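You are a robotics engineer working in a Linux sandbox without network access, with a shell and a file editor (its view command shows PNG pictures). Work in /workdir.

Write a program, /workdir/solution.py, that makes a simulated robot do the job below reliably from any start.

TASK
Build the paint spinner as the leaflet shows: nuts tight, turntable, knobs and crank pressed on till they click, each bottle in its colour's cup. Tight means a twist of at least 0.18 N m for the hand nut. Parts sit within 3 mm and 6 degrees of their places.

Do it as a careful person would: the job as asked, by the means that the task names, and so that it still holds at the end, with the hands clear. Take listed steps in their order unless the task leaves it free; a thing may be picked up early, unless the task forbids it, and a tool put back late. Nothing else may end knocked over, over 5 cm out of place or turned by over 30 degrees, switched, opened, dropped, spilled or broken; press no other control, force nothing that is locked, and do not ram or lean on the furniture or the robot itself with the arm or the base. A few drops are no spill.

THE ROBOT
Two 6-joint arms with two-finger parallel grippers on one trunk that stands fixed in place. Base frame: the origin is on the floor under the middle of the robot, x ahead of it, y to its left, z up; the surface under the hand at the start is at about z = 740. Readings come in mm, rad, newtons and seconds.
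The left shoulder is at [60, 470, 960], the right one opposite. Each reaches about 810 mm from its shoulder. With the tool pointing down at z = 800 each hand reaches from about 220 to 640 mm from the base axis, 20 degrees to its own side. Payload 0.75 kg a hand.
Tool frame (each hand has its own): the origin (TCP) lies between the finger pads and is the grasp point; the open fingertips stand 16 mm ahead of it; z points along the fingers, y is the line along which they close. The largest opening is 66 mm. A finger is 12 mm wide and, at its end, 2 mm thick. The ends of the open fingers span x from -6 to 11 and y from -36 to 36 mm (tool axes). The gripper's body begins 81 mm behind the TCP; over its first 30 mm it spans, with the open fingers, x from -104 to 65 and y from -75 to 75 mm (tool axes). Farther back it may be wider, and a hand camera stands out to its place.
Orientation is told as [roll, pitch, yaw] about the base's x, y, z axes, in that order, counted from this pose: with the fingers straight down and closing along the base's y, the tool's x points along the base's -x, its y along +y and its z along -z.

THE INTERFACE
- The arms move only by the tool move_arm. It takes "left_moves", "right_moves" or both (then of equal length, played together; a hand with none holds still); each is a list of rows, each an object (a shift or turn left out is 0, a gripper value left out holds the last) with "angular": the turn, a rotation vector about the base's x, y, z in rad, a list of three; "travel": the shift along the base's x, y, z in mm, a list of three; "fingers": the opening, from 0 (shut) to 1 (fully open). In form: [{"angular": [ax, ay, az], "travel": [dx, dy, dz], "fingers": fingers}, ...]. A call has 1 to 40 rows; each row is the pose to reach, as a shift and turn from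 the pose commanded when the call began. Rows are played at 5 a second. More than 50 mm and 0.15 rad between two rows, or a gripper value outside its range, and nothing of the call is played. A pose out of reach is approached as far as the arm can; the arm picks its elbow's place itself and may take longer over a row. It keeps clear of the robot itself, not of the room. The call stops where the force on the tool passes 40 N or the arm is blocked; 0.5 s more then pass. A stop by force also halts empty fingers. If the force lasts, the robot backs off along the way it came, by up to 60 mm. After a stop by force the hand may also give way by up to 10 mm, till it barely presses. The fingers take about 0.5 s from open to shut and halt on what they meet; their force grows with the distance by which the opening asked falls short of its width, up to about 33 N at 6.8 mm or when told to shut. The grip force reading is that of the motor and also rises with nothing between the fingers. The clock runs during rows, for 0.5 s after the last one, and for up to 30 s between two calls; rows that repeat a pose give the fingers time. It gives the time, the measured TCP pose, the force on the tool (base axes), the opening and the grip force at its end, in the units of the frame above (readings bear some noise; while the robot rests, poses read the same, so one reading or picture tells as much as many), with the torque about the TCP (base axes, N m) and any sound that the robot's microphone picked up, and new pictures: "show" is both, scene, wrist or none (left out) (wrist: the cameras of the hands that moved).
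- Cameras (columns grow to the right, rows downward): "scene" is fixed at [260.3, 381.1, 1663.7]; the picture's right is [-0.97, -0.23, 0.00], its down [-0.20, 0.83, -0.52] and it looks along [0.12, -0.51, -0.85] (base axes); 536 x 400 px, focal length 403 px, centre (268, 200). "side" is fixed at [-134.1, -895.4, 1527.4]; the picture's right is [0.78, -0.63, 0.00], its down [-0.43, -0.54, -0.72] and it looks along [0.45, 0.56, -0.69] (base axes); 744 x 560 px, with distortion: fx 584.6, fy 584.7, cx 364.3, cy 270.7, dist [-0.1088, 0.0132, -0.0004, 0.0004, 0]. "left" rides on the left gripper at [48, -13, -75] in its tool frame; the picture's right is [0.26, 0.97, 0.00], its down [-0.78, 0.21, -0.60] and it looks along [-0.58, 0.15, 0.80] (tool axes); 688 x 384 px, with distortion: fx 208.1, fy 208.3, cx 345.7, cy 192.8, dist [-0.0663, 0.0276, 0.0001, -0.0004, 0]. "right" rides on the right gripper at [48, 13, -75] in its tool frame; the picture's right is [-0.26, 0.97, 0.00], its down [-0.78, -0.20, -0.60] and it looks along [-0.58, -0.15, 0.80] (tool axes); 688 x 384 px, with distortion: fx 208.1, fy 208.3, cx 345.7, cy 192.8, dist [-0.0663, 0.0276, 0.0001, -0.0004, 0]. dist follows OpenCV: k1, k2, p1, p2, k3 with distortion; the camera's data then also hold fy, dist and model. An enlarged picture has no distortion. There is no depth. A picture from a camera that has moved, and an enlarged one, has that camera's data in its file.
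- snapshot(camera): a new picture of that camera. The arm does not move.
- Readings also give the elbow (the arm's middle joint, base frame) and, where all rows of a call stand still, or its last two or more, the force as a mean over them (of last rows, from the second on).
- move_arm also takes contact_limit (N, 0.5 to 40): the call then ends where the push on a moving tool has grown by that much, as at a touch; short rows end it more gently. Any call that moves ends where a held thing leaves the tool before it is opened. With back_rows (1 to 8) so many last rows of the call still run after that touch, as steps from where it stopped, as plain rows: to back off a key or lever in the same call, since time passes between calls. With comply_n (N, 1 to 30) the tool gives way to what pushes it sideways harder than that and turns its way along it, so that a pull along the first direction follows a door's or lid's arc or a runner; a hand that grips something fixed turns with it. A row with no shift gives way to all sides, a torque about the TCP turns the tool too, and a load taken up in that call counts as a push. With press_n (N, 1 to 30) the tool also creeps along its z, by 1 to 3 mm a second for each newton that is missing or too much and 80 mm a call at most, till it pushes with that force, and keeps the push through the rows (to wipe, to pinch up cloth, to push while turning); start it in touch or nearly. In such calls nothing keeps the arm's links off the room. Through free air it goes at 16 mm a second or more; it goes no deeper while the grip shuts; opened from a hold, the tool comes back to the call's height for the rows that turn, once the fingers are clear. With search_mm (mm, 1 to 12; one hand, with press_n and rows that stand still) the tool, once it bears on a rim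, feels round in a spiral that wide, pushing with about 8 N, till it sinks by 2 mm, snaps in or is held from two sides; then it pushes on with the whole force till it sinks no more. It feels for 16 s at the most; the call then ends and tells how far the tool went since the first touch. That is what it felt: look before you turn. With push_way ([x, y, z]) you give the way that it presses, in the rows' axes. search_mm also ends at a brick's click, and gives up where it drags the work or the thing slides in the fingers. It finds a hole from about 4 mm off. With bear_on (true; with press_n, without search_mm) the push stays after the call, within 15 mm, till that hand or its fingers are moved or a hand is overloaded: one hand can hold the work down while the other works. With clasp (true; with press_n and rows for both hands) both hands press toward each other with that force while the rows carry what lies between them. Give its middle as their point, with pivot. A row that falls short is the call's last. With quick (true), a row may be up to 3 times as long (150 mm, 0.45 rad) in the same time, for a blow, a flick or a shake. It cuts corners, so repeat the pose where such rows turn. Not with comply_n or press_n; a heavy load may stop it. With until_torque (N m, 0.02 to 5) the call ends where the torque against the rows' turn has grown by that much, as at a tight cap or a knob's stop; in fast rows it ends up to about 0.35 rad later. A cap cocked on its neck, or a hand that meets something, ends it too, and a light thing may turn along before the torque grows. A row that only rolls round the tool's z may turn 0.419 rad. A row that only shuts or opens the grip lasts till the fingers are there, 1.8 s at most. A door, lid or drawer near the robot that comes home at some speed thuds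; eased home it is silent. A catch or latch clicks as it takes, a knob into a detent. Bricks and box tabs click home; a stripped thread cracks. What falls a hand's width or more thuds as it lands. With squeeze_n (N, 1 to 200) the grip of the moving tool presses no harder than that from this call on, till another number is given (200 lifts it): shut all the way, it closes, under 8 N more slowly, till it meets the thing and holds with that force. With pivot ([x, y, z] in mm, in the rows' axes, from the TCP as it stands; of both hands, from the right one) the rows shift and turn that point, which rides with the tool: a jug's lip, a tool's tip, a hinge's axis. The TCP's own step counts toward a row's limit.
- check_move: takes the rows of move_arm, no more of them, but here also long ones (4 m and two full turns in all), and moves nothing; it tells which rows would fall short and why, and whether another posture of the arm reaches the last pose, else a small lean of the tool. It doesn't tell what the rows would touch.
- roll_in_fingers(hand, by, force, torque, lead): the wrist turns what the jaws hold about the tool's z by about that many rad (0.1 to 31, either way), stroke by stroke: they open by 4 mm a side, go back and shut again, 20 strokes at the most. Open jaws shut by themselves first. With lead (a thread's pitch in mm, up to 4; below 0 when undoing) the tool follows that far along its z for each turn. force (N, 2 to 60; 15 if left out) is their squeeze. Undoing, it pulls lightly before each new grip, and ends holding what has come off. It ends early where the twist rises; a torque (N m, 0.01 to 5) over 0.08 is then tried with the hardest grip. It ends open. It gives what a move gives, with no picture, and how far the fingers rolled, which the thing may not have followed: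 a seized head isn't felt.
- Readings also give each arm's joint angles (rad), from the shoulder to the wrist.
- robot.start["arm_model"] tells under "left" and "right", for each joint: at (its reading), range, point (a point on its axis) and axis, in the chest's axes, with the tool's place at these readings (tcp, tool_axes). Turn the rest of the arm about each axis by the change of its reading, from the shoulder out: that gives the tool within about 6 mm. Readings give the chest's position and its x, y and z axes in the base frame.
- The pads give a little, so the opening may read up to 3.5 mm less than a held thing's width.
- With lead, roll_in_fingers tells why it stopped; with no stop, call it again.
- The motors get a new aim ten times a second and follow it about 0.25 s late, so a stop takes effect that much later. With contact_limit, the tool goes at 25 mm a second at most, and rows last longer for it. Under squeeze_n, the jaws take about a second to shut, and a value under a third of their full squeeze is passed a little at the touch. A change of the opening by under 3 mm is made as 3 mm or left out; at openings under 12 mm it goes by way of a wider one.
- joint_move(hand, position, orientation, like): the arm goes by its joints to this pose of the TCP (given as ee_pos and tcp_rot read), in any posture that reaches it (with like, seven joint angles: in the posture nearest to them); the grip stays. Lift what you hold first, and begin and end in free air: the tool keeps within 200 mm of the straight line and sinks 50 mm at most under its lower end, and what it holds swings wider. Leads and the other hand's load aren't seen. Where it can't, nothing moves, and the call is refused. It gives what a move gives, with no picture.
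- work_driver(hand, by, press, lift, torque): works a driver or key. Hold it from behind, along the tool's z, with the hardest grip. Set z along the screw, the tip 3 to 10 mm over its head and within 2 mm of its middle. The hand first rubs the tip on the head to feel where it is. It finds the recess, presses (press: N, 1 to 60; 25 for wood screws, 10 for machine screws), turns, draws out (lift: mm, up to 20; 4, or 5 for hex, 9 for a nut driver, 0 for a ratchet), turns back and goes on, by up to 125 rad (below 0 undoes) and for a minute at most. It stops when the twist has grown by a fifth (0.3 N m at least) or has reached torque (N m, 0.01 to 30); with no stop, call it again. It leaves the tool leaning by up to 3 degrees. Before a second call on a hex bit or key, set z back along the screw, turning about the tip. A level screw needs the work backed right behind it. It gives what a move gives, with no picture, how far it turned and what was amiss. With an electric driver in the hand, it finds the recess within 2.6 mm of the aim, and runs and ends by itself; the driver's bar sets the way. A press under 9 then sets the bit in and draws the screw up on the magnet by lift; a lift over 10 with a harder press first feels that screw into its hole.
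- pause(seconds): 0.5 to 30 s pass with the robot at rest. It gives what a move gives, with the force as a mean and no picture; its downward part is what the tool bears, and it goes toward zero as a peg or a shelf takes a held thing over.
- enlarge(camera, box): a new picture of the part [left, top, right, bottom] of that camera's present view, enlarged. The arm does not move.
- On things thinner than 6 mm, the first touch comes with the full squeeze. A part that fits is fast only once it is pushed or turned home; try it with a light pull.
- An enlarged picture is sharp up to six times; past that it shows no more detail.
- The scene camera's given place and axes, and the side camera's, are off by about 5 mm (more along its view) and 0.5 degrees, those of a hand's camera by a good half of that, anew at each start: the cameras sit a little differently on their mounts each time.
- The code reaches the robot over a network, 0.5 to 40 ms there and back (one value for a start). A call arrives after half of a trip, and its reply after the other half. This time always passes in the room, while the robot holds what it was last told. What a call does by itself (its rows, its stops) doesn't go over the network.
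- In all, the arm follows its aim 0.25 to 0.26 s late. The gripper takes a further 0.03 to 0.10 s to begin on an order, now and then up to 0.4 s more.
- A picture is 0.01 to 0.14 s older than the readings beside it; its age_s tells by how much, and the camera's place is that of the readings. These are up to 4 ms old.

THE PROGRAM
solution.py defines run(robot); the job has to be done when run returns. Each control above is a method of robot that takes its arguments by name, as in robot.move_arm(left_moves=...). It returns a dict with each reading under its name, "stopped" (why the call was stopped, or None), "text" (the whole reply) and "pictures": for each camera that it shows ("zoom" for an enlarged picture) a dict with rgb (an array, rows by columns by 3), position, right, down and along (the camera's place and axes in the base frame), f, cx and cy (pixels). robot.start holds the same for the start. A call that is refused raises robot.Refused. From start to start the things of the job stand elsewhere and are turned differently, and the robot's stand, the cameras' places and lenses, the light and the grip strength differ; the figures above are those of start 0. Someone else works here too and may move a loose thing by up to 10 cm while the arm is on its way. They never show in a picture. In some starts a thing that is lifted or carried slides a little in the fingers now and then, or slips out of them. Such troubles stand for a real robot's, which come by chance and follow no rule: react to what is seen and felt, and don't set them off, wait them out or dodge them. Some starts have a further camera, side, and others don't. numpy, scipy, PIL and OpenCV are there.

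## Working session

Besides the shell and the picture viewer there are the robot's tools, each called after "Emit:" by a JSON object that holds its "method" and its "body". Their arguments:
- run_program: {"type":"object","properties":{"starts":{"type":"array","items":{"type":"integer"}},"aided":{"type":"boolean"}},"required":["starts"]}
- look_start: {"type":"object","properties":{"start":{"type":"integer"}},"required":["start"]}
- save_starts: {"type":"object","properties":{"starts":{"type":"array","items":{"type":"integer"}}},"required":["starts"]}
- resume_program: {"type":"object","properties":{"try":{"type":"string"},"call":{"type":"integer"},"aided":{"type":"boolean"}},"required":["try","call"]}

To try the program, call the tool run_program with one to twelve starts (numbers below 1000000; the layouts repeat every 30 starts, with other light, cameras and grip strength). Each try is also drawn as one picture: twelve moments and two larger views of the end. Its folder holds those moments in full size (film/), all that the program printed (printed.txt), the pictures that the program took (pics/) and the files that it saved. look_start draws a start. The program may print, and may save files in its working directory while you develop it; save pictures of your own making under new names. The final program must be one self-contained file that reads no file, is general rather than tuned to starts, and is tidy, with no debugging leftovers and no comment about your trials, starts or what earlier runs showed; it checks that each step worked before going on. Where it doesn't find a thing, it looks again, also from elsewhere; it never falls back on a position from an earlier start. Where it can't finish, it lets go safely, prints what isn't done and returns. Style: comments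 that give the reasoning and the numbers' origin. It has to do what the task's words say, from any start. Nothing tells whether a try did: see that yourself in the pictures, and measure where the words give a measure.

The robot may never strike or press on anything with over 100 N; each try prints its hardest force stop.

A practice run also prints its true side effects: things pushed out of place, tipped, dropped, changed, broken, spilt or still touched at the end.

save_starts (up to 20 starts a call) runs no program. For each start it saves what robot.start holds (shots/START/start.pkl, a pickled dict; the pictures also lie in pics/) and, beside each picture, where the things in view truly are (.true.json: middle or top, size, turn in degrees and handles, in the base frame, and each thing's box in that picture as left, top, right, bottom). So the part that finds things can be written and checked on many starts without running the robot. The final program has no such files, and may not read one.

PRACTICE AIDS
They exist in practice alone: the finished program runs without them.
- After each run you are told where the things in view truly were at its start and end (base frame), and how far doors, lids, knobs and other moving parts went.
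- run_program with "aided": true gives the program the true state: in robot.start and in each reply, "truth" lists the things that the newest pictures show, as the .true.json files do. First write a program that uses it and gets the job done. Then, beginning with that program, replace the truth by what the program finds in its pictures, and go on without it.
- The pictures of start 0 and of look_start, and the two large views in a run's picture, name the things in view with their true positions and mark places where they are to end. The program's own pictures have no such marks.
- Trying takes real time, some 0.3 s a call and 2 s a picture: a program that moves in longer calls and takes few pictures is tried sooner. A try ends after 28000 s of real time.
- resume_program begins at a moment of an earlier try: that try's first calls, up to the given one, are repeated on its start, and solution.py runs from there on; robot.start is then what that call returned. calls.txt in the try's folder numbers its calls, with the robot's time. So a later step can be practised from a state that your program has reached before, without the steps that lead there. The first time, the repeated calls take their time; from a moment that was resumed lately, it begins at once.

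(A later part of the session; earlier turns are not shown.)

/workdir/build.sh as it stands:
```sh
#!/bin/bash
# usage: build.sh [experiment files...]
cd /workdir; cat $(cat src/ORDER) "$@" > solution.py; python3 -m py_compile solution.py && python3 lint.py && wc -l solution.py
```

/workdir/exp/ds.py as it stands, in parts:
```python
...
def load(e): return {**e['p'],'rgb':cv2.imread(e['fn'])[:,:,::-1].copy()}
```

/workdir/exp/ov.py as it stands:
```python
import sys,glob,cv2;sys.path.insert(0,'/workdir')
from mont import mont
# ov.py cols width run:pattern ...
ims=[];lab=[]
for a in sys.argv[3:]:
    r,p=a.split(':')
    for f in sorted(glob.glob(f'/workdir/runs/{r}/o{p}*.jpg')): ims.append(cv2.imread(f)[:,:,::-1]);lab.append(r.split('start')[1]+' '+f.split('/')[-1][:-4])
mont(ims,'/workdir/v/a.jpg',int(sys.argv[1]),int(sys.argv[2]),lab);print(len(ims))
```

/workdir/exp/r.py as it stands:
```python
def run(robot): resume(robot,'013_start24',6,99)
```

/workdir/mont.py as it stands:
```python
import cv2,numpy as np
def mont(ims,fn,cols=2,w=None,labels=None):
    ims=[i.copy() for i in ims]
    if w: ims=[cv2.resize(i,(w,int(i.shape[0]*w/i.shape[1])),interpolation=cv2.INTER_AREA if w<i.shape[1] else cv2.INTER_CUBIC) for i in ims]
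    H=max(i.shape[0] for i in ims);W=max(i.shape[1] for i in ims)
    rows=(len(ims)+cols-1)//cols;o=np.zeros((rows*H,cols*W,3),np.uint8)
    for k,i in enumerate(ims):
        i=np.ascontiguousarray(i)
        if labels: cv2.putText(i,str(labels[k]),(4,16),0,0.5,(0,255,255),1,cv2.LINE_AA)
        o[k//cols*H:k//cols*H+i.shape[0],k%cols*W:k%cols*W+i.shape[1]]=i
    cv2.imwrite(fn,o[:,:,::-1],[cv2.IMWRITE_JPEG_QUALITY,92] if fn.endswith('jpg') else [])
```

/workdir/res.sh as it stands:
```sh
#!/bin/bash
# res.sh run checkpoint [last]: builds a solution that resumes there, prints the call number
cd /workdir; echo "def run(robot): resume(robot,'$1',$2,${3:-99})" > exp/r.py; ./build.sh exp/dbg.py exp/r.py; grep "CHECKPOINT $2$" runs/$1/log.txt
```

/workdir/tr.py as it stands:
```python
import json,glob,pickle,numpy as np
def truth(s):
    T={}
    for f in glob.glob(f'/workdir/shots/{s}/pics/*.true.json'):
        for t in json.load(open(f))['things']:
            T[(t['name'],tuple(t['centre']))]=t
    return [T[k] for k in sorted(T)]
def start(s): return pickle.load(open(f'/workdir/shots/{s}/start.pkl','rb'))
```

```bash
cd /workdir && python3 exp/sm.py 014_ | cut -c1-2600
```

```text
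== 014_start24
6@318 0s: | plan nut 0.09 right 0.02 0.00  None | over [-0.4 -0.1 16.0] [-0.0 0.2 -0.1] | sunk 7.7 [-0.1 0.1] | seen on seat 0.83 [-0.27 0.09 1.09] 0.06 | strokes right 0.0 10.7 6.1 | stroke 4.5 True 0.0 25.4 [-0.8 0.7 -1.6] | stroke 9.1 True 0.0 24.8 [-2.0 0.6 -6.8] | stroke 13.7 True 0.0 25.0 [-3.7 2.0 -3.4] | stroke 18.3 True 0.0 24.8 [-1.7 -0.0 -5.0] | stroke 22.9 True 0.0 25.1 [-1.5 0.0 -2.4] | stroke 27.5 True 0.0 24.8 [-0.6 -0.7 -0.6] | stroke 32.1 True 0.0 24.8 [-1.5 -0.1 2.0] | stroke 36.7 True 0.0 24.3 [-2.5 4.2 -0.0] | stroke 38.7 False -0.1 24.0 [-2.4 -3.6 1.7] | stroke 40.2 True 0.0 0.0 [2.0 0.4 12.2] | Traceback (most recent call last):
7@410 719s: | plan nut 0.17 right 0.03 10.00  None {423 nut check_load 0.59} | over [-0.5 -0.5 16.5] [-0.0 -0.0 -0.1] | sunk 6.5 [0.5 0.2] | seen on seat 0.87 [-0.06 0.78 -0.28] 0.06 | strokes right 0.0 10.2 5.6 | stroke 4.5 True 0.0 24.8 [-1.3 3.2 -0.6] | stroke 9.1 True -0.0 25.0 [-0.0 0.2 0.2] | stroke 13.7 True 0.0 24.8 [-1. 1.3 0.2] | stroke 18.3 True 0.0 25.4 [-0.6 0.4 0.6] | stroke 22.9 True 0.0 21.9 [-2.0 5.8 2.8] | stroke 27.5 True 0.0 24.9 [-1.3 -1.7 -3.4] | stroke 32.1 True 0.0 25.2 [-0.4 0.5 -1.3] | stroke 36.7 True 0.0 25.4 [0.0 0.6 0.4] | stroke 40.8 False -0.1 25.5 [-0.0 -1.5 0.0] | stroke 42.3 True 0.1 0.0 [8.9 -3.2 11.7] <498 FORCESTOP> | stroke 43.7 False -0.0 30.2 [2.2 -5.7 12.5] | stroke 44.1 False -0.1 24.1 [1.6 -0.9 5.4] | twist 0.2 9.7 | twist 0.2 9.7 | twist 0.2 9.7 | twist 0.2 9.7 | twist 0.2 9.7 | twist 0.2 9.6 | twist 0.2 9.6 | twist 0.2 9.6 | twist 0.2 9.6 | twist 0.2 9.6 | twist 0.2 9.6 | twist 0.2 9.6 | stroke 44.1 False -0.2 24.2 [2.3 -0.0 4.7] | twist 0.3 10.1 | twist 0.3 10.1
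8@526 1018s: | plan guard 0.69 right 0.07 22.06  None | over [-0.0 0.0 27.0] [-0.2 -0.1 0.0] | sunk -1.6 [0.6 -0.2] | seen on seat 0.81 [0.23 -0.12 -1.02] 0.26
9@560 1085s: | plan turntable 1.19 right 0.15 30.00  None | over [0.3 0.4 13.4] [0.1 0.2 -0.0] | sunk 2.0 [0.3 0.3] | pressed 12 [-0.1 0.2 1.9] [-1.3 -0.8 10.0] | pressed 17 [-0.5 0.0 1.5] [0.0 -0.9 16.5] <589 heard: snap> | pressed 22 [-0.4 -0.1 0.3] [4.1 -0.5 22.9] | pressed 26 [-0.4 -0.2 0.4] [0.3 0.0 23.9] | pressed 29 [-0.2 -0.3 0.3] [1.5 0.8 28.9] | pressed 31 [0.0 -0.4 0.3] [2.5 0.7 33.3] | pressed 32 [0.0 -0.4 0.2] [-0.4 0.1 32.9] | seen on seat 0.81 [-0.36 -0.39 0.26] 0.29
10@600 1132s: | plan dish 0.60 right 0.13 45.00  None | mishap sits badly in the hand | mishap sits badly in the hand | plan dish 0.50 right 0.06 45.00  None | mishap sits badly in the hand | mishap sits badly in the hand | plan dish 0.47 right 0.07 45.00  None | mishap sits badly in the hand | mishap sits badly in the hand | Traceback (most recent call last):
11@680 1259s: | plan knob 5.04 left 13.02 40.00  [359.99 -8. 746.] | plan knob 0.16 right 0.07 0.00  None | over [0.8 0.5 22.7] [0.1 -0.3 0.0] | sunk 3.9 [0.8 0.5] | pressed 12 [1.0 0.5 3.5] [-0.5 -0.4 15.8] | pressed 17 [1.0 0.5 3.5] [-3.2 -1.1 15.6] <740 heard: snap> | pressed 22 [0.4 -0.1 3.1] [-0.6 -1.1 18.4] | pressed 26 [0.3 -0.3 3.0] [1.5 0.4 21.7] | pressed 29 [-0.4 -0.3 1.4] [4.6 1.5 28.6] | pressed 31 [-0.4 -0.3 1.4] [1.1 0.2 30.5] | pressed 32 [-0.3 -0.3 1.4] [0.3 -0.3 30.3] | seen on seat 0.98 [0.17 0.02 2.65] 0.08
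12@751 1376s: | plan crank 1.80 right 0.01 10.00  None | over [0.1 0.3 14.4] [0.0 -0.4 0.0] | sunk 7.0 [-0.0 -0.0] | searched -1.5 | pressed 12 [2.3 -1.7 -1.3] [-1.4 -0.7 8.4] | pressed 17 [2.1 -1.7 -1.3] [1.6 -0.1 10.0] <785 heard: snap> | pressed 22 [1.0 -1.8 -2.7] [3.9 0.0 17.3] | pressed 26 [1.0 -1.9 -2.7] [2.4 -0.0 20.8] | pressed 29 [1.2 -2.2 -3.] [5.8 0.6 33.2] | pressed 31 [1.8 -2.3 -2.8] [-3.5 -0.6 28.3] | pressed 32 [2. -2.3 -2.9] [0.0 -0.2 33.3] | seen on seat 0.84 [0.27 -0.33 -1.34] 0.34
13@797 1438s: | plan grip 2.95 right 89.99 50.00  None {812 grip check_load 0.38} | mishap can't be seen in the hand {819 grip check_load 0.59} | over [0.5 -0.0 19.0] [-0.0 -0.5 0.0] | sunk 17.1 [1.5 -0.7] | searched 16.6 | searched 16.4 | searched 16.3 | searched 12.5 | searched 4.8 | pressed 12 [9.8 5.7 4.5] [1.2 -2.0 10.3] | pressed 17 [10.3 5.6 4.3] [-2.8 -2.3 19.2] | pressed 22 [10.4 5.4 4.2] [-3.2 -1.1 21.4] | pressed 26 [10.7 4.9 4.0] [-1.9 -1.8 30.0] | pressed 29 [10.7 4.8 4.0] [-3.0 -1.1 28.5] | pressed 31 [10.8 4.4 3.8] [-1.1 -0.7 30.6] | pressed 32 [10.8 4.0 3.8] [-4.2 -0.1 29.5] {847 grip insert 0.19} | seen on seat 0.19 [-0. 0. 0.] 0.00
14@847 1570s: | plan red bottle 0.64 right 0.19 20.00  None | over [0.9 0.4 21.6] [0.0 -0.2 0.1] | sunk 0.2 [1. -0.2] | seen on seat 0.60 [0.32 0.01 -0.03] 0.29
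15@884 1619s: | plan yellow bottle 0.92 right 0.14 20.00  None | mishap blocked the fingers | plan yellow bottle 1.23 right 0.16 30.00  None | over [-0.1 0.2 22.3] [-0.0 -0.1 -0.3] | sunk 1.1 [1.3 0.1] | seen on seat 0.75 [0.98 0.08 0.54] 0.54
16@928 1681s: | plan blue bottle 0.14 right 0.17 0.00  None {952 blue bottle check_load 0.46} | mishap can't be seen in the hand {954 blue bottle check_load 0.50} | plan blue bottle 0.17 right 0.19 10.00  None | over [-0.3 0.3 21.4] [0.1 0.0 0.0] | sunk -0.3 [0.5 -0.8] | seen on seat 0.71 [0.47 -0.33 -0.11] 0.25
```

View /workdir/runs/014_start24/film.png

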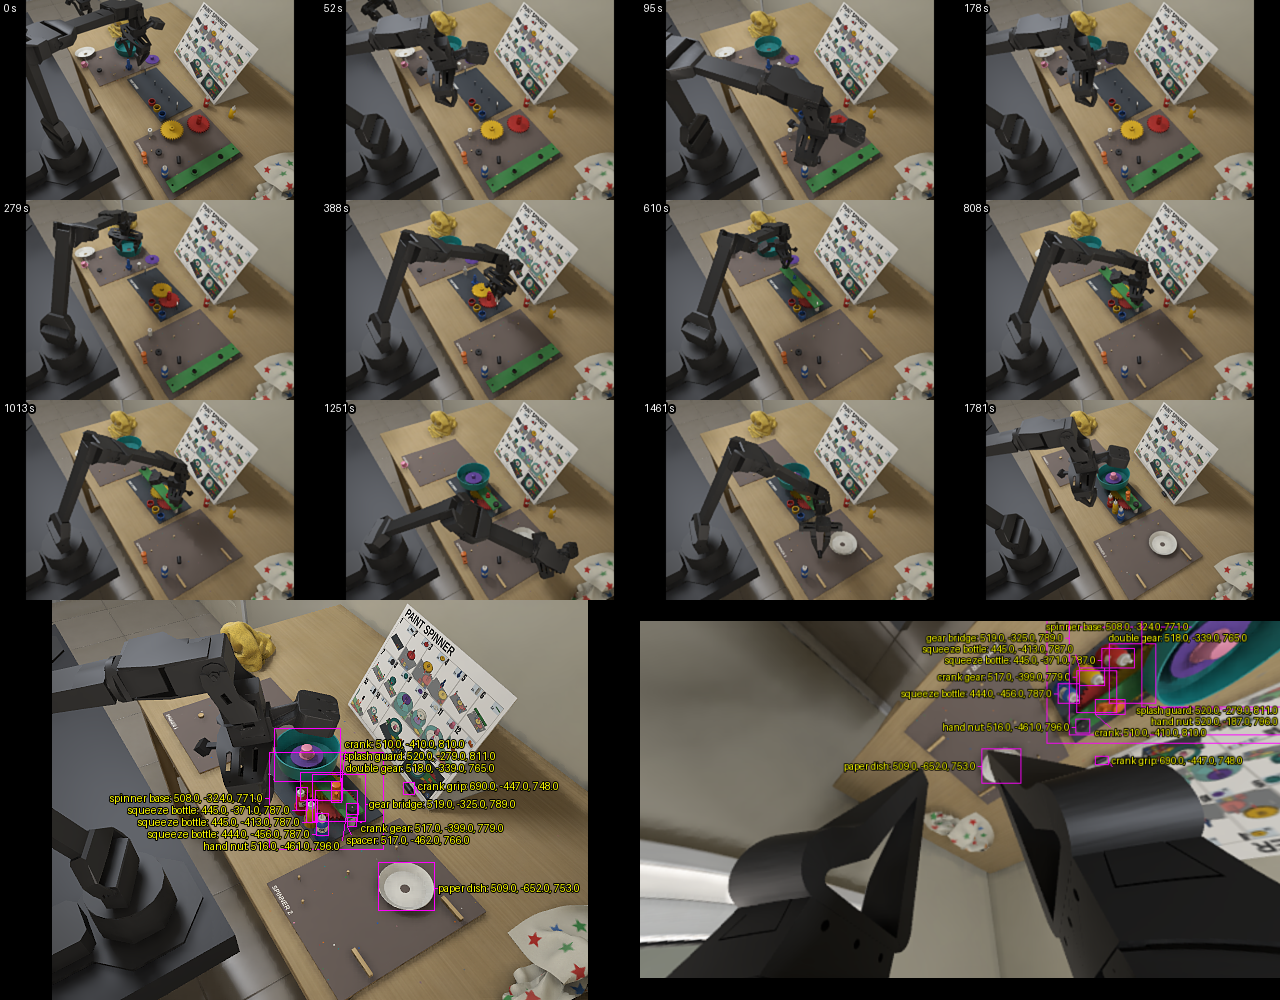

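```bash
cd /workdir
awk '$1>=486 && $1<=526' runs/014_start24/log.txt | sed 's/<tighten//; s/stopped in row/stop/' | cut -c1-260
```

```text
486 933s r tighten<drive r39 [-0.   1.5 -0.2] p[ 517.2 -457.4  808.3] F[ 2.  0. -2.] M[-0.05 -0.07 -0.01] w37.4 g0   
487 935s r fingers r1 [0. 0. 0.] p[ 516.8 -457.9  808.4] F[ 0. -0. -1.] M[ 0.02 -0.15  0.  ] w25.1 g8   
488 943s r tighten<drive r37 [  0.4   0.  -13.5] p[ 516.9 -459.8  807.5] F[-3. -0.  1.] M[ 0.  -0.1 -0.1] w25.5 g9 {'until_torque': 0.12} stop 34 (right hand): the torque grew by the amount asked; the commanded pose is now the measured on 
489 944s r fingers r1 [0. 0. 0.] p[ 516.9 -459.3  807.4] F[-0.  0.  1.] M[-0.02  0.06  0.02] w37.4 g0   
491 952s r tighten<drive r35 [ 7.1  2.5 18.7] p[ 524.9 -457.4  824.7] F[ 3. -0. -0.] M[-0.01  0.09 -0.02] w37.4 g0   
492 953s r fingers r1 [0. 0. 0.] p[ 525.  -457.6  824.7] F[ 2. -0.  0.] M[ 0.03  0.09 -0.02] w0.0 g23 {'squeeze_n': 33}  
493 961s r tighten<drive r40 [-11.6  -4.5 -33.9] p[ 523.4 -459.1  818.8] F[-3.  1. 29.] M[0.04 0.12 0.13] w0.0 g24 {'until_torque': 0.2}  
494 969s r tighten<drive r36 [0. 0. 0.] p[ 526.7 -461.5  819.5] F[ 3. -1. 22.] M[-0.15  0.13  0.13] w0.0 g23 {'until_torque': 0.2}  
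495 970s r fingers r1 [0. 0. 0.] p[ 530.3 -467.8  820.3] F[ 7. -4. 19.] M[0.07 0.11 0.01] w35.6 g0   
497 974s r tighten<drive r15 [-2.  -0.1 -0.8] p[ 519.2 -446.2  818.9] F[-12.  10.  35.] M[-0.27  0.57 -0.31] w37.4 g1   
498 975s r fingers r1 [0. 0. 0.] p[ 516.9 -447.7  819. ] F[-14.   8.  35.] M[-0.12  0.11 -0.02] w31.0 g2 {'squeeze_n': 8} stop 1 (right hand): the force on the tool passed its limit at 47 N (the readings are from after the 
499 979s r tighten<drive r36 [  1.4 -12.8 -10.2] p[ 519.5 -465.8  819.6] F[-1.  1.  4.] M[ 0.1  -0.03 -0.04] w30.2 g0 {'until_torque': 0.12} stop 12 (right hand): the torque grew by the amount asked; the commanded pose is now the measured on 
500 980s r fingers r1 [0. 0. 0.] p[ 519.9 -466.   819.8] F[1. 0. 1.] M[-0.03  0.11 -0.02] w37.2 g0   
502 983s r tighten<drive r14 [ -1.6   7.6 -12. ] p[ 519.1 -457.7  812.9] F[-3.  0.  0.] M[ 0.04 -0.04 -0.02] w37.2 g0   
503 984s r fingers r1 [0. 0. 0.] p[ 518.6 -459.4  812.6] F[-3. -0.  3.] M[-0.02  0.07 -0.02] w24.5 g33 {'squeeze_n': 33}  
504 994s r tighten<drive r40 [-1.3 -6.3 -6. ] p[ 518.9 -460.8  811.9] F[-4.  0.  4.] M[ 0.07 -0.3  -0.12] w24.1 g33 {'until_torque': 0.2} stop 25 (right hand): the torque grew by the amount asked; the commanded pose is now the measured on 
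505 996s r tighten<drive r3 [-0.1 -4.6 -0. ] p[ 518.9 -460.9  812. ] F[-2.  2.  2.] M[-0.03 -0.09  0.27] w24.1 g33   
506 997s r tighten<drive r3 [-0.  -0.9 -0. ] p[ 518.8 -460.9  812. ] F[-0.  2.  2.] M[ 0.   -0.16  0.27] w24.1 g33   
507 998s r tighten<drive r3 [-0.  -0.9 -0. ] p[ 518.7 -460.9  812.1] F[-2.  2.  0.] M[ 0.04 -0.19  0.25] w24.1 g33   
508 999s r tighten<drive r3 [-0.  -1.1 -0. ] p[ 518.6 -461.1  812. ] F[-2.  3. -2.] M[ 0.09 -0.01  0.27] w24.1 g33   
509 1000s r tighten<drive r3 [-0.  -0.9 -0. ] p[ 518.6 -461.1  812. ] F[ 0.  4. -1.] M[0.03 0.   0.26] w24.1 g33   
510 1001s r tighten<drive r3 [-0. -1. -0.] p[ 518.6 -461.2  812. ] F[-0.  4. -1.] M[0.   0.2  0.23] w24.1 g33   
511 1002s r tighten<drive r3 [-0.  -1.3 -0. ] p[ 518.6 -461.3  812. ] F[0. 4. 1.] M[0.07 0.05 0.25] w24.1 g34   
512 1003s r tighten<drive r3 [-0.  -1.1 -0. ] p[ 518.6 -461.4  812. ] F[0. 6. 1.] M[0.02 0.26 0.28] w24.1 g33   
513 1004s r tighten<drive r3 [-0.  -0.8 -0. ] p[ 518.6 -461.5  812. ] F[-2.  6. -0.] M[ 0.05 -0.28  0.29] w24.2 g33   
514 1006s r tighten<drive r3 [-0.  -0.8 -0. ] p[ 518.6 -461.6  812. ] F[-1.  6. -0.] M[ 0.13 -0.05  0.26] w24.1 g33   
515 1007s r tighten<drive r3 [-0. -1. -0.] p[ 518.6 -461.8  812. ] F[-1.  6. -0.] M[ 0.12 -0.05  0.25] w24.1 g34   
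516 1008s r tighten<drive r3 [-0.1 -1.1 -0. ] p[ 518.5 -461.9  812. ] F[-1.  7. -2.] M[ 0.17 -0.17  0.23] w24.1 g33   
517 1009s r fingers r1 [0. 0. 0.] p[ 518.6 -474.7  812.1] F[-2.  2. -0.] M[ 0.07 -0.02 -0.01] w37.1 g0   
519 1011s r tighten<drive r8 [ 1.  18.  -4.1] p[ 521.7 -457.8  811.3] F[-0.  0.  0.] M[0.03 0.   0.03] w37.1 g0   
520 1012s r fingers r1 [0. 0. 0.] p[ 520.6 -459.7  811. ] F[-1. -1.  4.] M[-0.09  0.06  0.03] w24.1 g33   
521 1013s r tighten<drive r40 [-2.7 -1.9 -4.9] p[ 520.7 -459.7  811. ] F[ 0. -0.  1.] M[-0.17  0.17 -0.22] w24.2 g33 {'until_torque': 0.2} stop 3 (right hand): the torque grew by the amount asked; the commanded pose is now the measured one 
522 1014s r tighten<drive r3 [-0.1 -5.6 -0. ] p[ 520.6 -459.9  811.1] F[ 0.  3. -1.] M[-0.16  0.03  0.33] w24.2 g33   
523 1015s r tighten<drive r3 [-0.  -0.4 -0. ] p[ 520.6 -459.9  811.1] F[-1.  2.  0.] M[ 0.01 -0.21  0.35] w24.2 g33   
524 1016s r fingers r1 [0. 0. 0.] p[ 520.3 -463.7  811. ] F[-2.  1. -0.] M[ 0.03 -0.1  -0.01] w37.2 g0   
525 1018s r tighten<drive r6 [ 7.9 -0.3 52.1] p[ 525.7 -464.6  848.8] F[-0.  0. -2.] M[-0.02 -0.1  -0.01] w37.2 g0   
```

```bash
cd /workdir && grep -E '^# (4[5-9][0-9]|5[0-2][0-9]) .*(see base|twist)' runs/014_start24/log.txt | cut -c1-120; python3 - <<'E'
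import pickle,numpy as np
L=pickle.load(open('/workdir/runs/014_start24/log.pkl','rb'))
for i in list(range(502,526)):
    n,k,o=L[i-319]
    if n=='move_arm': print(i,o['right_tcp_rot'],o['right_moment'],end=' | ')
print();print(L[589-319][2].keys());print([ (k,v) for k,v in L[589-319][2].items() if 'snap' in str(v) and k!='text'])
E
grep -E '^# (6[0-7][0-9]) ' runs/014_start24/log.txt | grep -E 'dish|mishap' | cut -c1-150 | head -12; rm -f v/a.jpg; ls runs/014_start24 | grep -E 'dish|grip' | tr '\n' ' '
```

```text
# 450 777s see base tighten 0.96 d [-0.13  0.03 -0.85] [-1.39 -0.52 -0.92]
# 455 798s see base tighten 0.96 d [-0.07  0.02  0.03] [-0.1  -0.06  0.05]
# 460 819s see base tighten 0.96 d [-0.03 -0.   -0.27] [-0.76 -0.15 -0.06]
# 465 839s see base tighten 0.97 d [ 0.01  0.02 -0.01] [-0.18 -0.28  0.01]
# 470 860s see base tighten 0.97 d [ 0.02  0.03 -1.59] [-3.7  -1.41  0.1 ]
# 475 881s see base tighten 0.94 d [-0.07  0.   -0.04] [ 0.03 -0.54 -0.09]
# 480 902s see base tighten 0.96 d [ 0.01 -0.02 -0.03] [-0.16  0.11 -0.07]
# 485 925s see base tighten 0.96 d [-0.    0.03  0.01] [-0.3   0.17 -0.11]
# 490 944s see base tighten 0.98 d [ 0.05 -0.1   0.36] [0.11 0.02 0.56]
# 496 970s see base tighten 0.84 d [ 0.44  0.15 -0.45] [ 0.39 -1.28  0.65]
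# 501 980s see base tighten 0.86 d [0.15 0.08 0.12] [-0.37  0.31 -0.18]
# 505 996s twist 0.27 9.75
# 506 997s twist 0.27 9.74
# 507 998s twist 0.25 9.72
# 508 999s twist 0.27 9.71
# 509 1000s twist 0.26 9.70
# 510 1001s twist 0.23 9.68
# 511 1002s twist 0.25 9.67
# 512 1003s twist 0.28 9.65
# 513 1004s twist 0.29 9.64
# 514 1006s twist 0.26 9.63
# 515 1007s twist 0.25 9.62
# 516 1008s twist 0.23 9.61
# 518 1009s see base tighten 0.92 d [-0.12 -0.07  0.3 ] [ 0.42  0.   -0.49]
# 522 1014s twist 0.33 10.18
# 523 1015s twist 0.35 10.16
# 526 1018s see base tighten 0.86 d [-0.13 -0.19  0.2 ] [1.09 0.01 1.39]
502 [0.017, 0.01, 2.349] [0.04, -0.04, -0.02] | 503 [0.019, 0.009, 2.349] [-0.02, 0.07, -0.02] | 504 [0.021, 0.047, 1.909] [0.07, -0.3, -0.12] | 505 [0.019, 0.043, 1.897] [-0.03, -0.09, 0.27] | 506 [0.019, 0.044, 1.88] [0.0, -0.16, 0.27] | 507 [0.017, 0.043, 1.866] [0.04, -0.19, 0.25] | 508 [0.016, 0.038, 1.852] [0.09, -0.01, 0.27] | 509 [0.016, 0.038, 1.841] [0.03, 0.0, 0.26] | 510 [0.016, 0.038, 1.827] [0.0, 0.2, 0.23] | 511 [0.014, 0.039, 1.815] [0.07, 0.05, 0.25] | 512 [0.014, 0.04, 1.796] [0.02, 0.26, 0.28] | 513 [0.012, 0.033, 1.787] [0.05, -0.28, 0.29] | 514 [0.012, 0.033, 1.775] [0.13, -0.05, 0.26] | 515 [0.012, 0.035, 1.761] [0.12, -0.05, 0.25] | 516 [0.012, 0.033, 1.749] [0.17, -0.17, 0.23] | 517 [0.012, 0.045, 1.717] [0.07, -0.02, -0.01] | 519 [0.019, 0.037, 2.365] [0.03, 0.0, 0.03] | 520 [0.023, 0.035, 2.365] [-0.09, 0.06, 0.03] | 521 [0.024, 0.038, 2.341] [-0.17, 0.17, -0.22] | 522 [0.021, 0.035, 2.326] [-0.16, 0.03, 0.33] | 523 [0.021, 0.035, 2.313] [0.01, -0.21, 0.35] | 524 [0.022, 0.035, 2.283] [0.03, -0.1, -0.01] | 525 [0.012, 0.049, 2.281] [-0.02, -0.1, -0.01] | 
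dict_keys(['stopped', 'text', 't', 'left_ee_pos', 'left_tcp_rot', 'left_force', 'left_mean force', 'left_moment', 'left_grip_width', 'left_finger_force', 'left_joint angles', 'left_elbow', 'right_ee_pos', 'right_tcp_rot', 'right_force', 'right_mean force', 'right_moment', 'right_grip_width', 'right_finger_force', 'right_joint angles', 'right_elbow', "right joints allow a turn about the tool's z of", 'chest position', 'chest axes', 'heard', 'stops so far'])
[('heard', 'snap')]
# 605 1148s see dish inspect 0.92 d [ 0.02  0.83 -1.74] [-2.51 -2.35  4.56] at [341.18 146.99 744.25] tilt 6.97
# 605 1148s plan dish 0.60 right 0.13 45.00 [ 19.49 -56.    18.99] None
# 610 1164s see dish take 0.88 d [-6.6  -0.08 -0.81] [ 1.48  0.94 -5.59] at [342.68 147.73 739.41] tilt 6.72
# 617 1172s see dish check_load 0.96 d [ 2.5   1.6  -0.79] [1.84 0.29 2.11] at [343.09 147.48 767.69] tilt 4.82
# 617 1172s mishap sits badly in the hand
# 619 1174s see dish check_load 0.94 d [ 0.05  0.07 -0.01] [-0.03  0.01 -0.04] at [345.33 137.42 778.44] tilt 5.04
# 619 1174s mishap sits badly in the hand
# 621 1176s see dish check_load 0.93 d [ 0.03  0.04 -0.01] [-0.05  0.12 -0.16] at [347.16 129.2  790.22] tilt 4.90
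# 633 1200s see dish inspect 0.94 d [-0.   -0.04 -0.  ] [ 0.19 -3.56 -0.77] at [ 549.08 -615.24  745.27] tilt 0.25
# 633 1200s plan dish 0.50 right 0.06 45.00 [ -2.32 -59.25  18.99] None
# 636 1205s see dish take 0.93 d [ 0.09 -0.57  0.05] [0.53 0.16 0.01] at [ 549.54 -615.07  745.41] tilt 0.64
# 643 1213s see dish check_load 0.96 d [ 2.28 -2.32  0.29] [-0.61  0.3   2.48] at [ 548.81 -612.2   775.28] tilt 3.89
o0605_062_dish.jpg o0610_063_dish.jpg o0617_064_dish.jpg o0619_065_dish.jpg o0621_066_dish.jpg o0633_067_dish.jpg o0636_068_dish.jpg o0643_069_dish.jpg o0645_070_dish.jpg o0647_071_dish.jpg o0658_072_dish.jpg o0661_073_dish.jpg o0668_074_dish.jpg o0670_075_dish.jpg o0672_076_dish.jpg o0801_096_grip.jpg o0804_097_grip.jpg o0812_098_grip.jpg o0814_099_grip.jpg o0819_102_grip.jpg o0822_103_grip.jpg o0847_104_grip.jpg 
```

```bash
cd /workdir && rm -f v/a.jpg && python3 exp/ov.py 3 520 014_start24:0605 014_start24:0610 014_start24:0617 014_start24:0643 014_start24:0801 014_start24:0804 014_start24:0812 014_start24:0819_102 014_start24:0822; python3 -c "
from tr import *
print([t for t in truth(24) if 'dish' in t['name']])"; grep -E '^# 8[0-4][0-9] ' runs/014_start24/log.txt | grep -E 'see grip|plan' | cut -c1-150
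```

```text
9
[{'name': 'paper dish', 'centre': [343.0, 145.0, 752.0], 'size': [109.0, 106.0, 14.0], 'yaw': 174.0, 'tilt': 7, 'foot_top_z': [738.0, 766.0], 'box': [381, 49, 451, 126]}]
# 801 1443s see grip inspect 0.88 d [ 4.28 -2.59  1.44] [ 1.51 -1.21  2.4 ] at [ 386.6  -668.28  752.71] tilt 85.59
# 801 1443s plan grip 2.95 right 89.99 50.00 [-10.22   0.01  23.27] None
# 804 1450s see grip take 0.75 d [ 0.16 -0.11  0.04] [-0.92  1.07 -0.58] at [ 385.43 -667.33  752.44] tilt 89.80
# 812 1459s see grip check_load 0.38 d [0. 0. 0.] [0. 0. 0.] at [ 385.18 -667.17  780.38] tilt 89.91
# 814 1461s see grip check_load 0.63 d [ 0.01 -0.02 -0.49] [2.32 0.98 0.97] at [ 386.78 -665.83  795.75] tilt 90.00
# 819 1468s see grip check_load 0.59 d [ 0.45  0.08 -0.  ] [ 0.87 -0.6   2.08] at [ 504.55 -404.44  879.17] tilt 0.51
# 822 1471s see grip check_load 0.79 d [0.41 0.28 0.  ] [-0.22  0.21 -0.15] at [ 505.53 -419.85  838.53] tilt 0.22
# 847 1570s see grip insert 0.19 d [0. 0. 0.] [0. 0. 0.] at [ 506.29 -420.47  807.33] tilt 0.00
```

View /workdir/v/a.jpg

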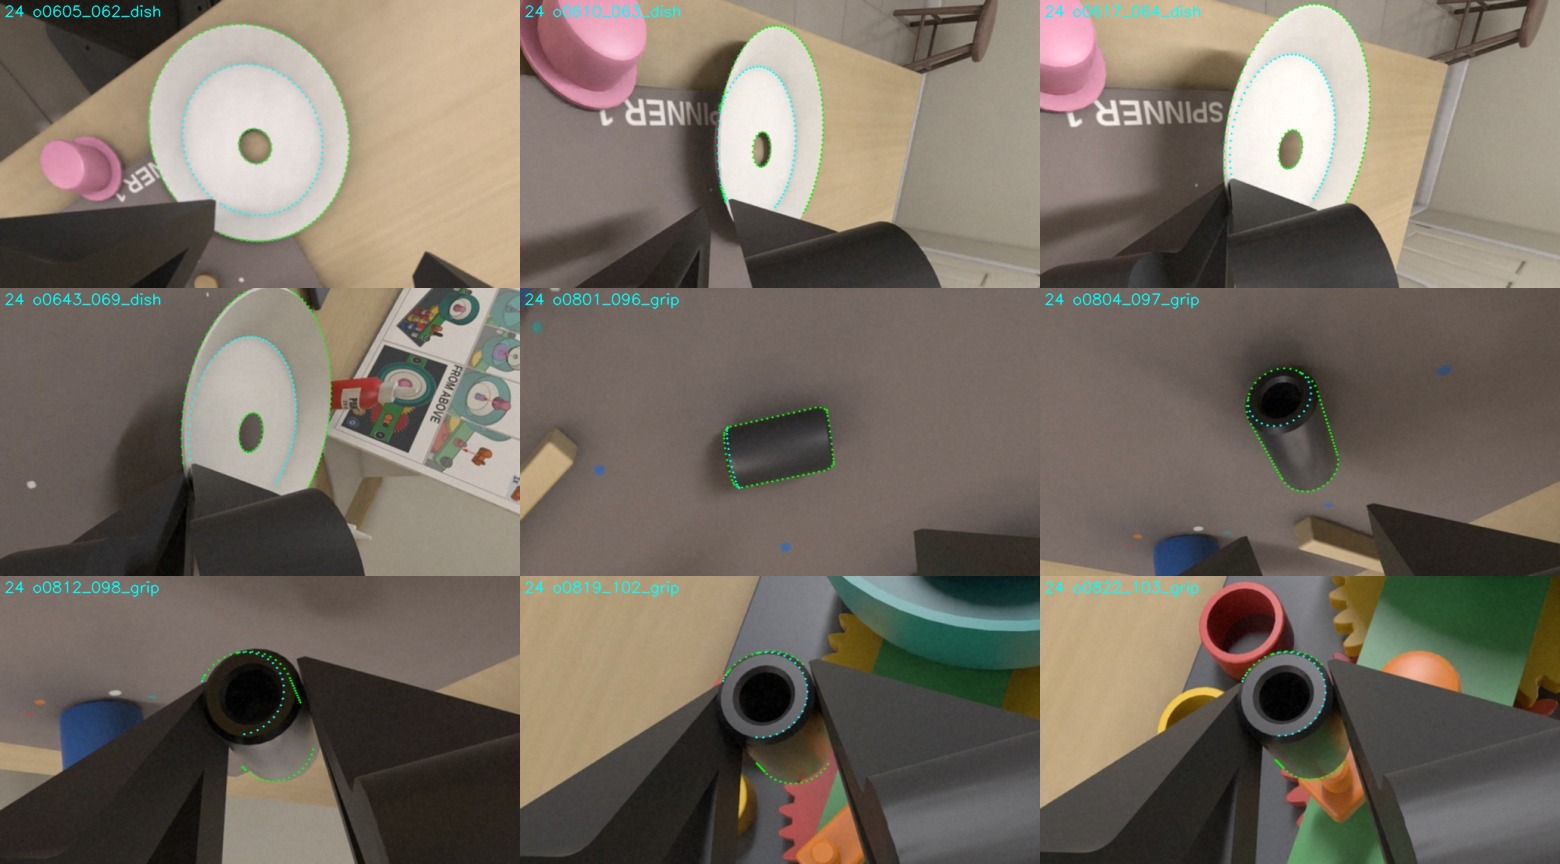

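```bash
cd /workdir && rm -f v/a.jpg && ls runs/014_start24 | grep -E 'bottle|knob' | tr '\n' ' '; python3 exp/ov.py 3 520 014_start24:0751 014_start24:0884 014_start24:089 014_start24:094 014_start24:0952 014_start24:0954; awk '$1>=890 && $1<=897' runs/014_start24/log.txt | cut -c1-170
```

```text
o0684_077_knob.jpg o0689_078_knob.jpg o0695_079_knob.jpg o0709_080_knob.jpg o0712_081_knob.jpg o0719_082_knob.jpg o0724_085_knob.jpg o0727_086_knob.jpg o0751_087_knob.jpg o0850_105_red_bottle.jpg o0853_106_red_bottle.jpg o0860_107_red_bottle.jpg o0868_110_red_bottle.jpg o0871_111_red_bottle.jpg o0884_112_red_bottle.jpg o0887_113_yellow_bottle.jpg o0890_114_yellow_bottle.jpg o0897_115_yellow_bottle.jpg o0900_116_yellow_bottle.jpg o0907_117_yellow_bottle.jpg o0915_120_yellow_bottle.jpg o0918_121_yellow_bottle.jpg o0928_122_yellow_bottle.jpg o0931_123_blue_bottle.jpg o0934_124_blue_bottle.jpg o0943_125_blue_bottle.jpg o0949_128_blue_bottle.jpg o0952_129_blue_bottle.jpg o0954_130_blue_bottle.jpg o0969_131_blue_bottle.jpg o0972_132_blue_bottle.jpg o0979_133_blue_bottle.jpg o0986_136_blue_bottle.jpg o0989_137_blue_bottle.jpg o0998_138_blue_bottle.jpg 10
891 1630s r approach<take r1 [-1.3  0.4 -5.9] p[ 701.9 -607.2  809.6] F[-9.  2.  0.] M[ 0.  -0.1  0. ] w36.0 g0   
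892 1631s r approach<take r4 [ 1.3 -0.3 -5. ] p[ 703.3 -607.8  803.1] F[ 2. -1.  1.] M[ 0.06  0.11 -0.02] w36.0 g0   
893 1633s r take<fetch r7 [ -0.4  -1.8 -20.6] p[ 703.8 -607.2  789.1] F[ 1. -0.  1.] M[ 0.01  0.11 -0.01] w36.0 g0   
894 1635s r recover<drive r8 [ 6.6 -2.2 75. ] p[ 704.5 -607.8  827.3] F[-0.  1. -2.] M[-0.02 -0.12  0.03] w36.0 g0   
895 1637s r travel<look_from_above r3 [-2.8  0.3 47.1] p[ 704.8 -607.5  873.7] F[ 0. -0. -3.] M[-0.03 -0.08  0.  ] w36.0 g0   
896 1639s r swing_to<travel r9 [-43.3  -3.3  -7.5] p[ 662.9 -613.1  875.7] F[ 8. -1.  0.] M[-0.01  0.09  0.  ] w66.0 g0   
```

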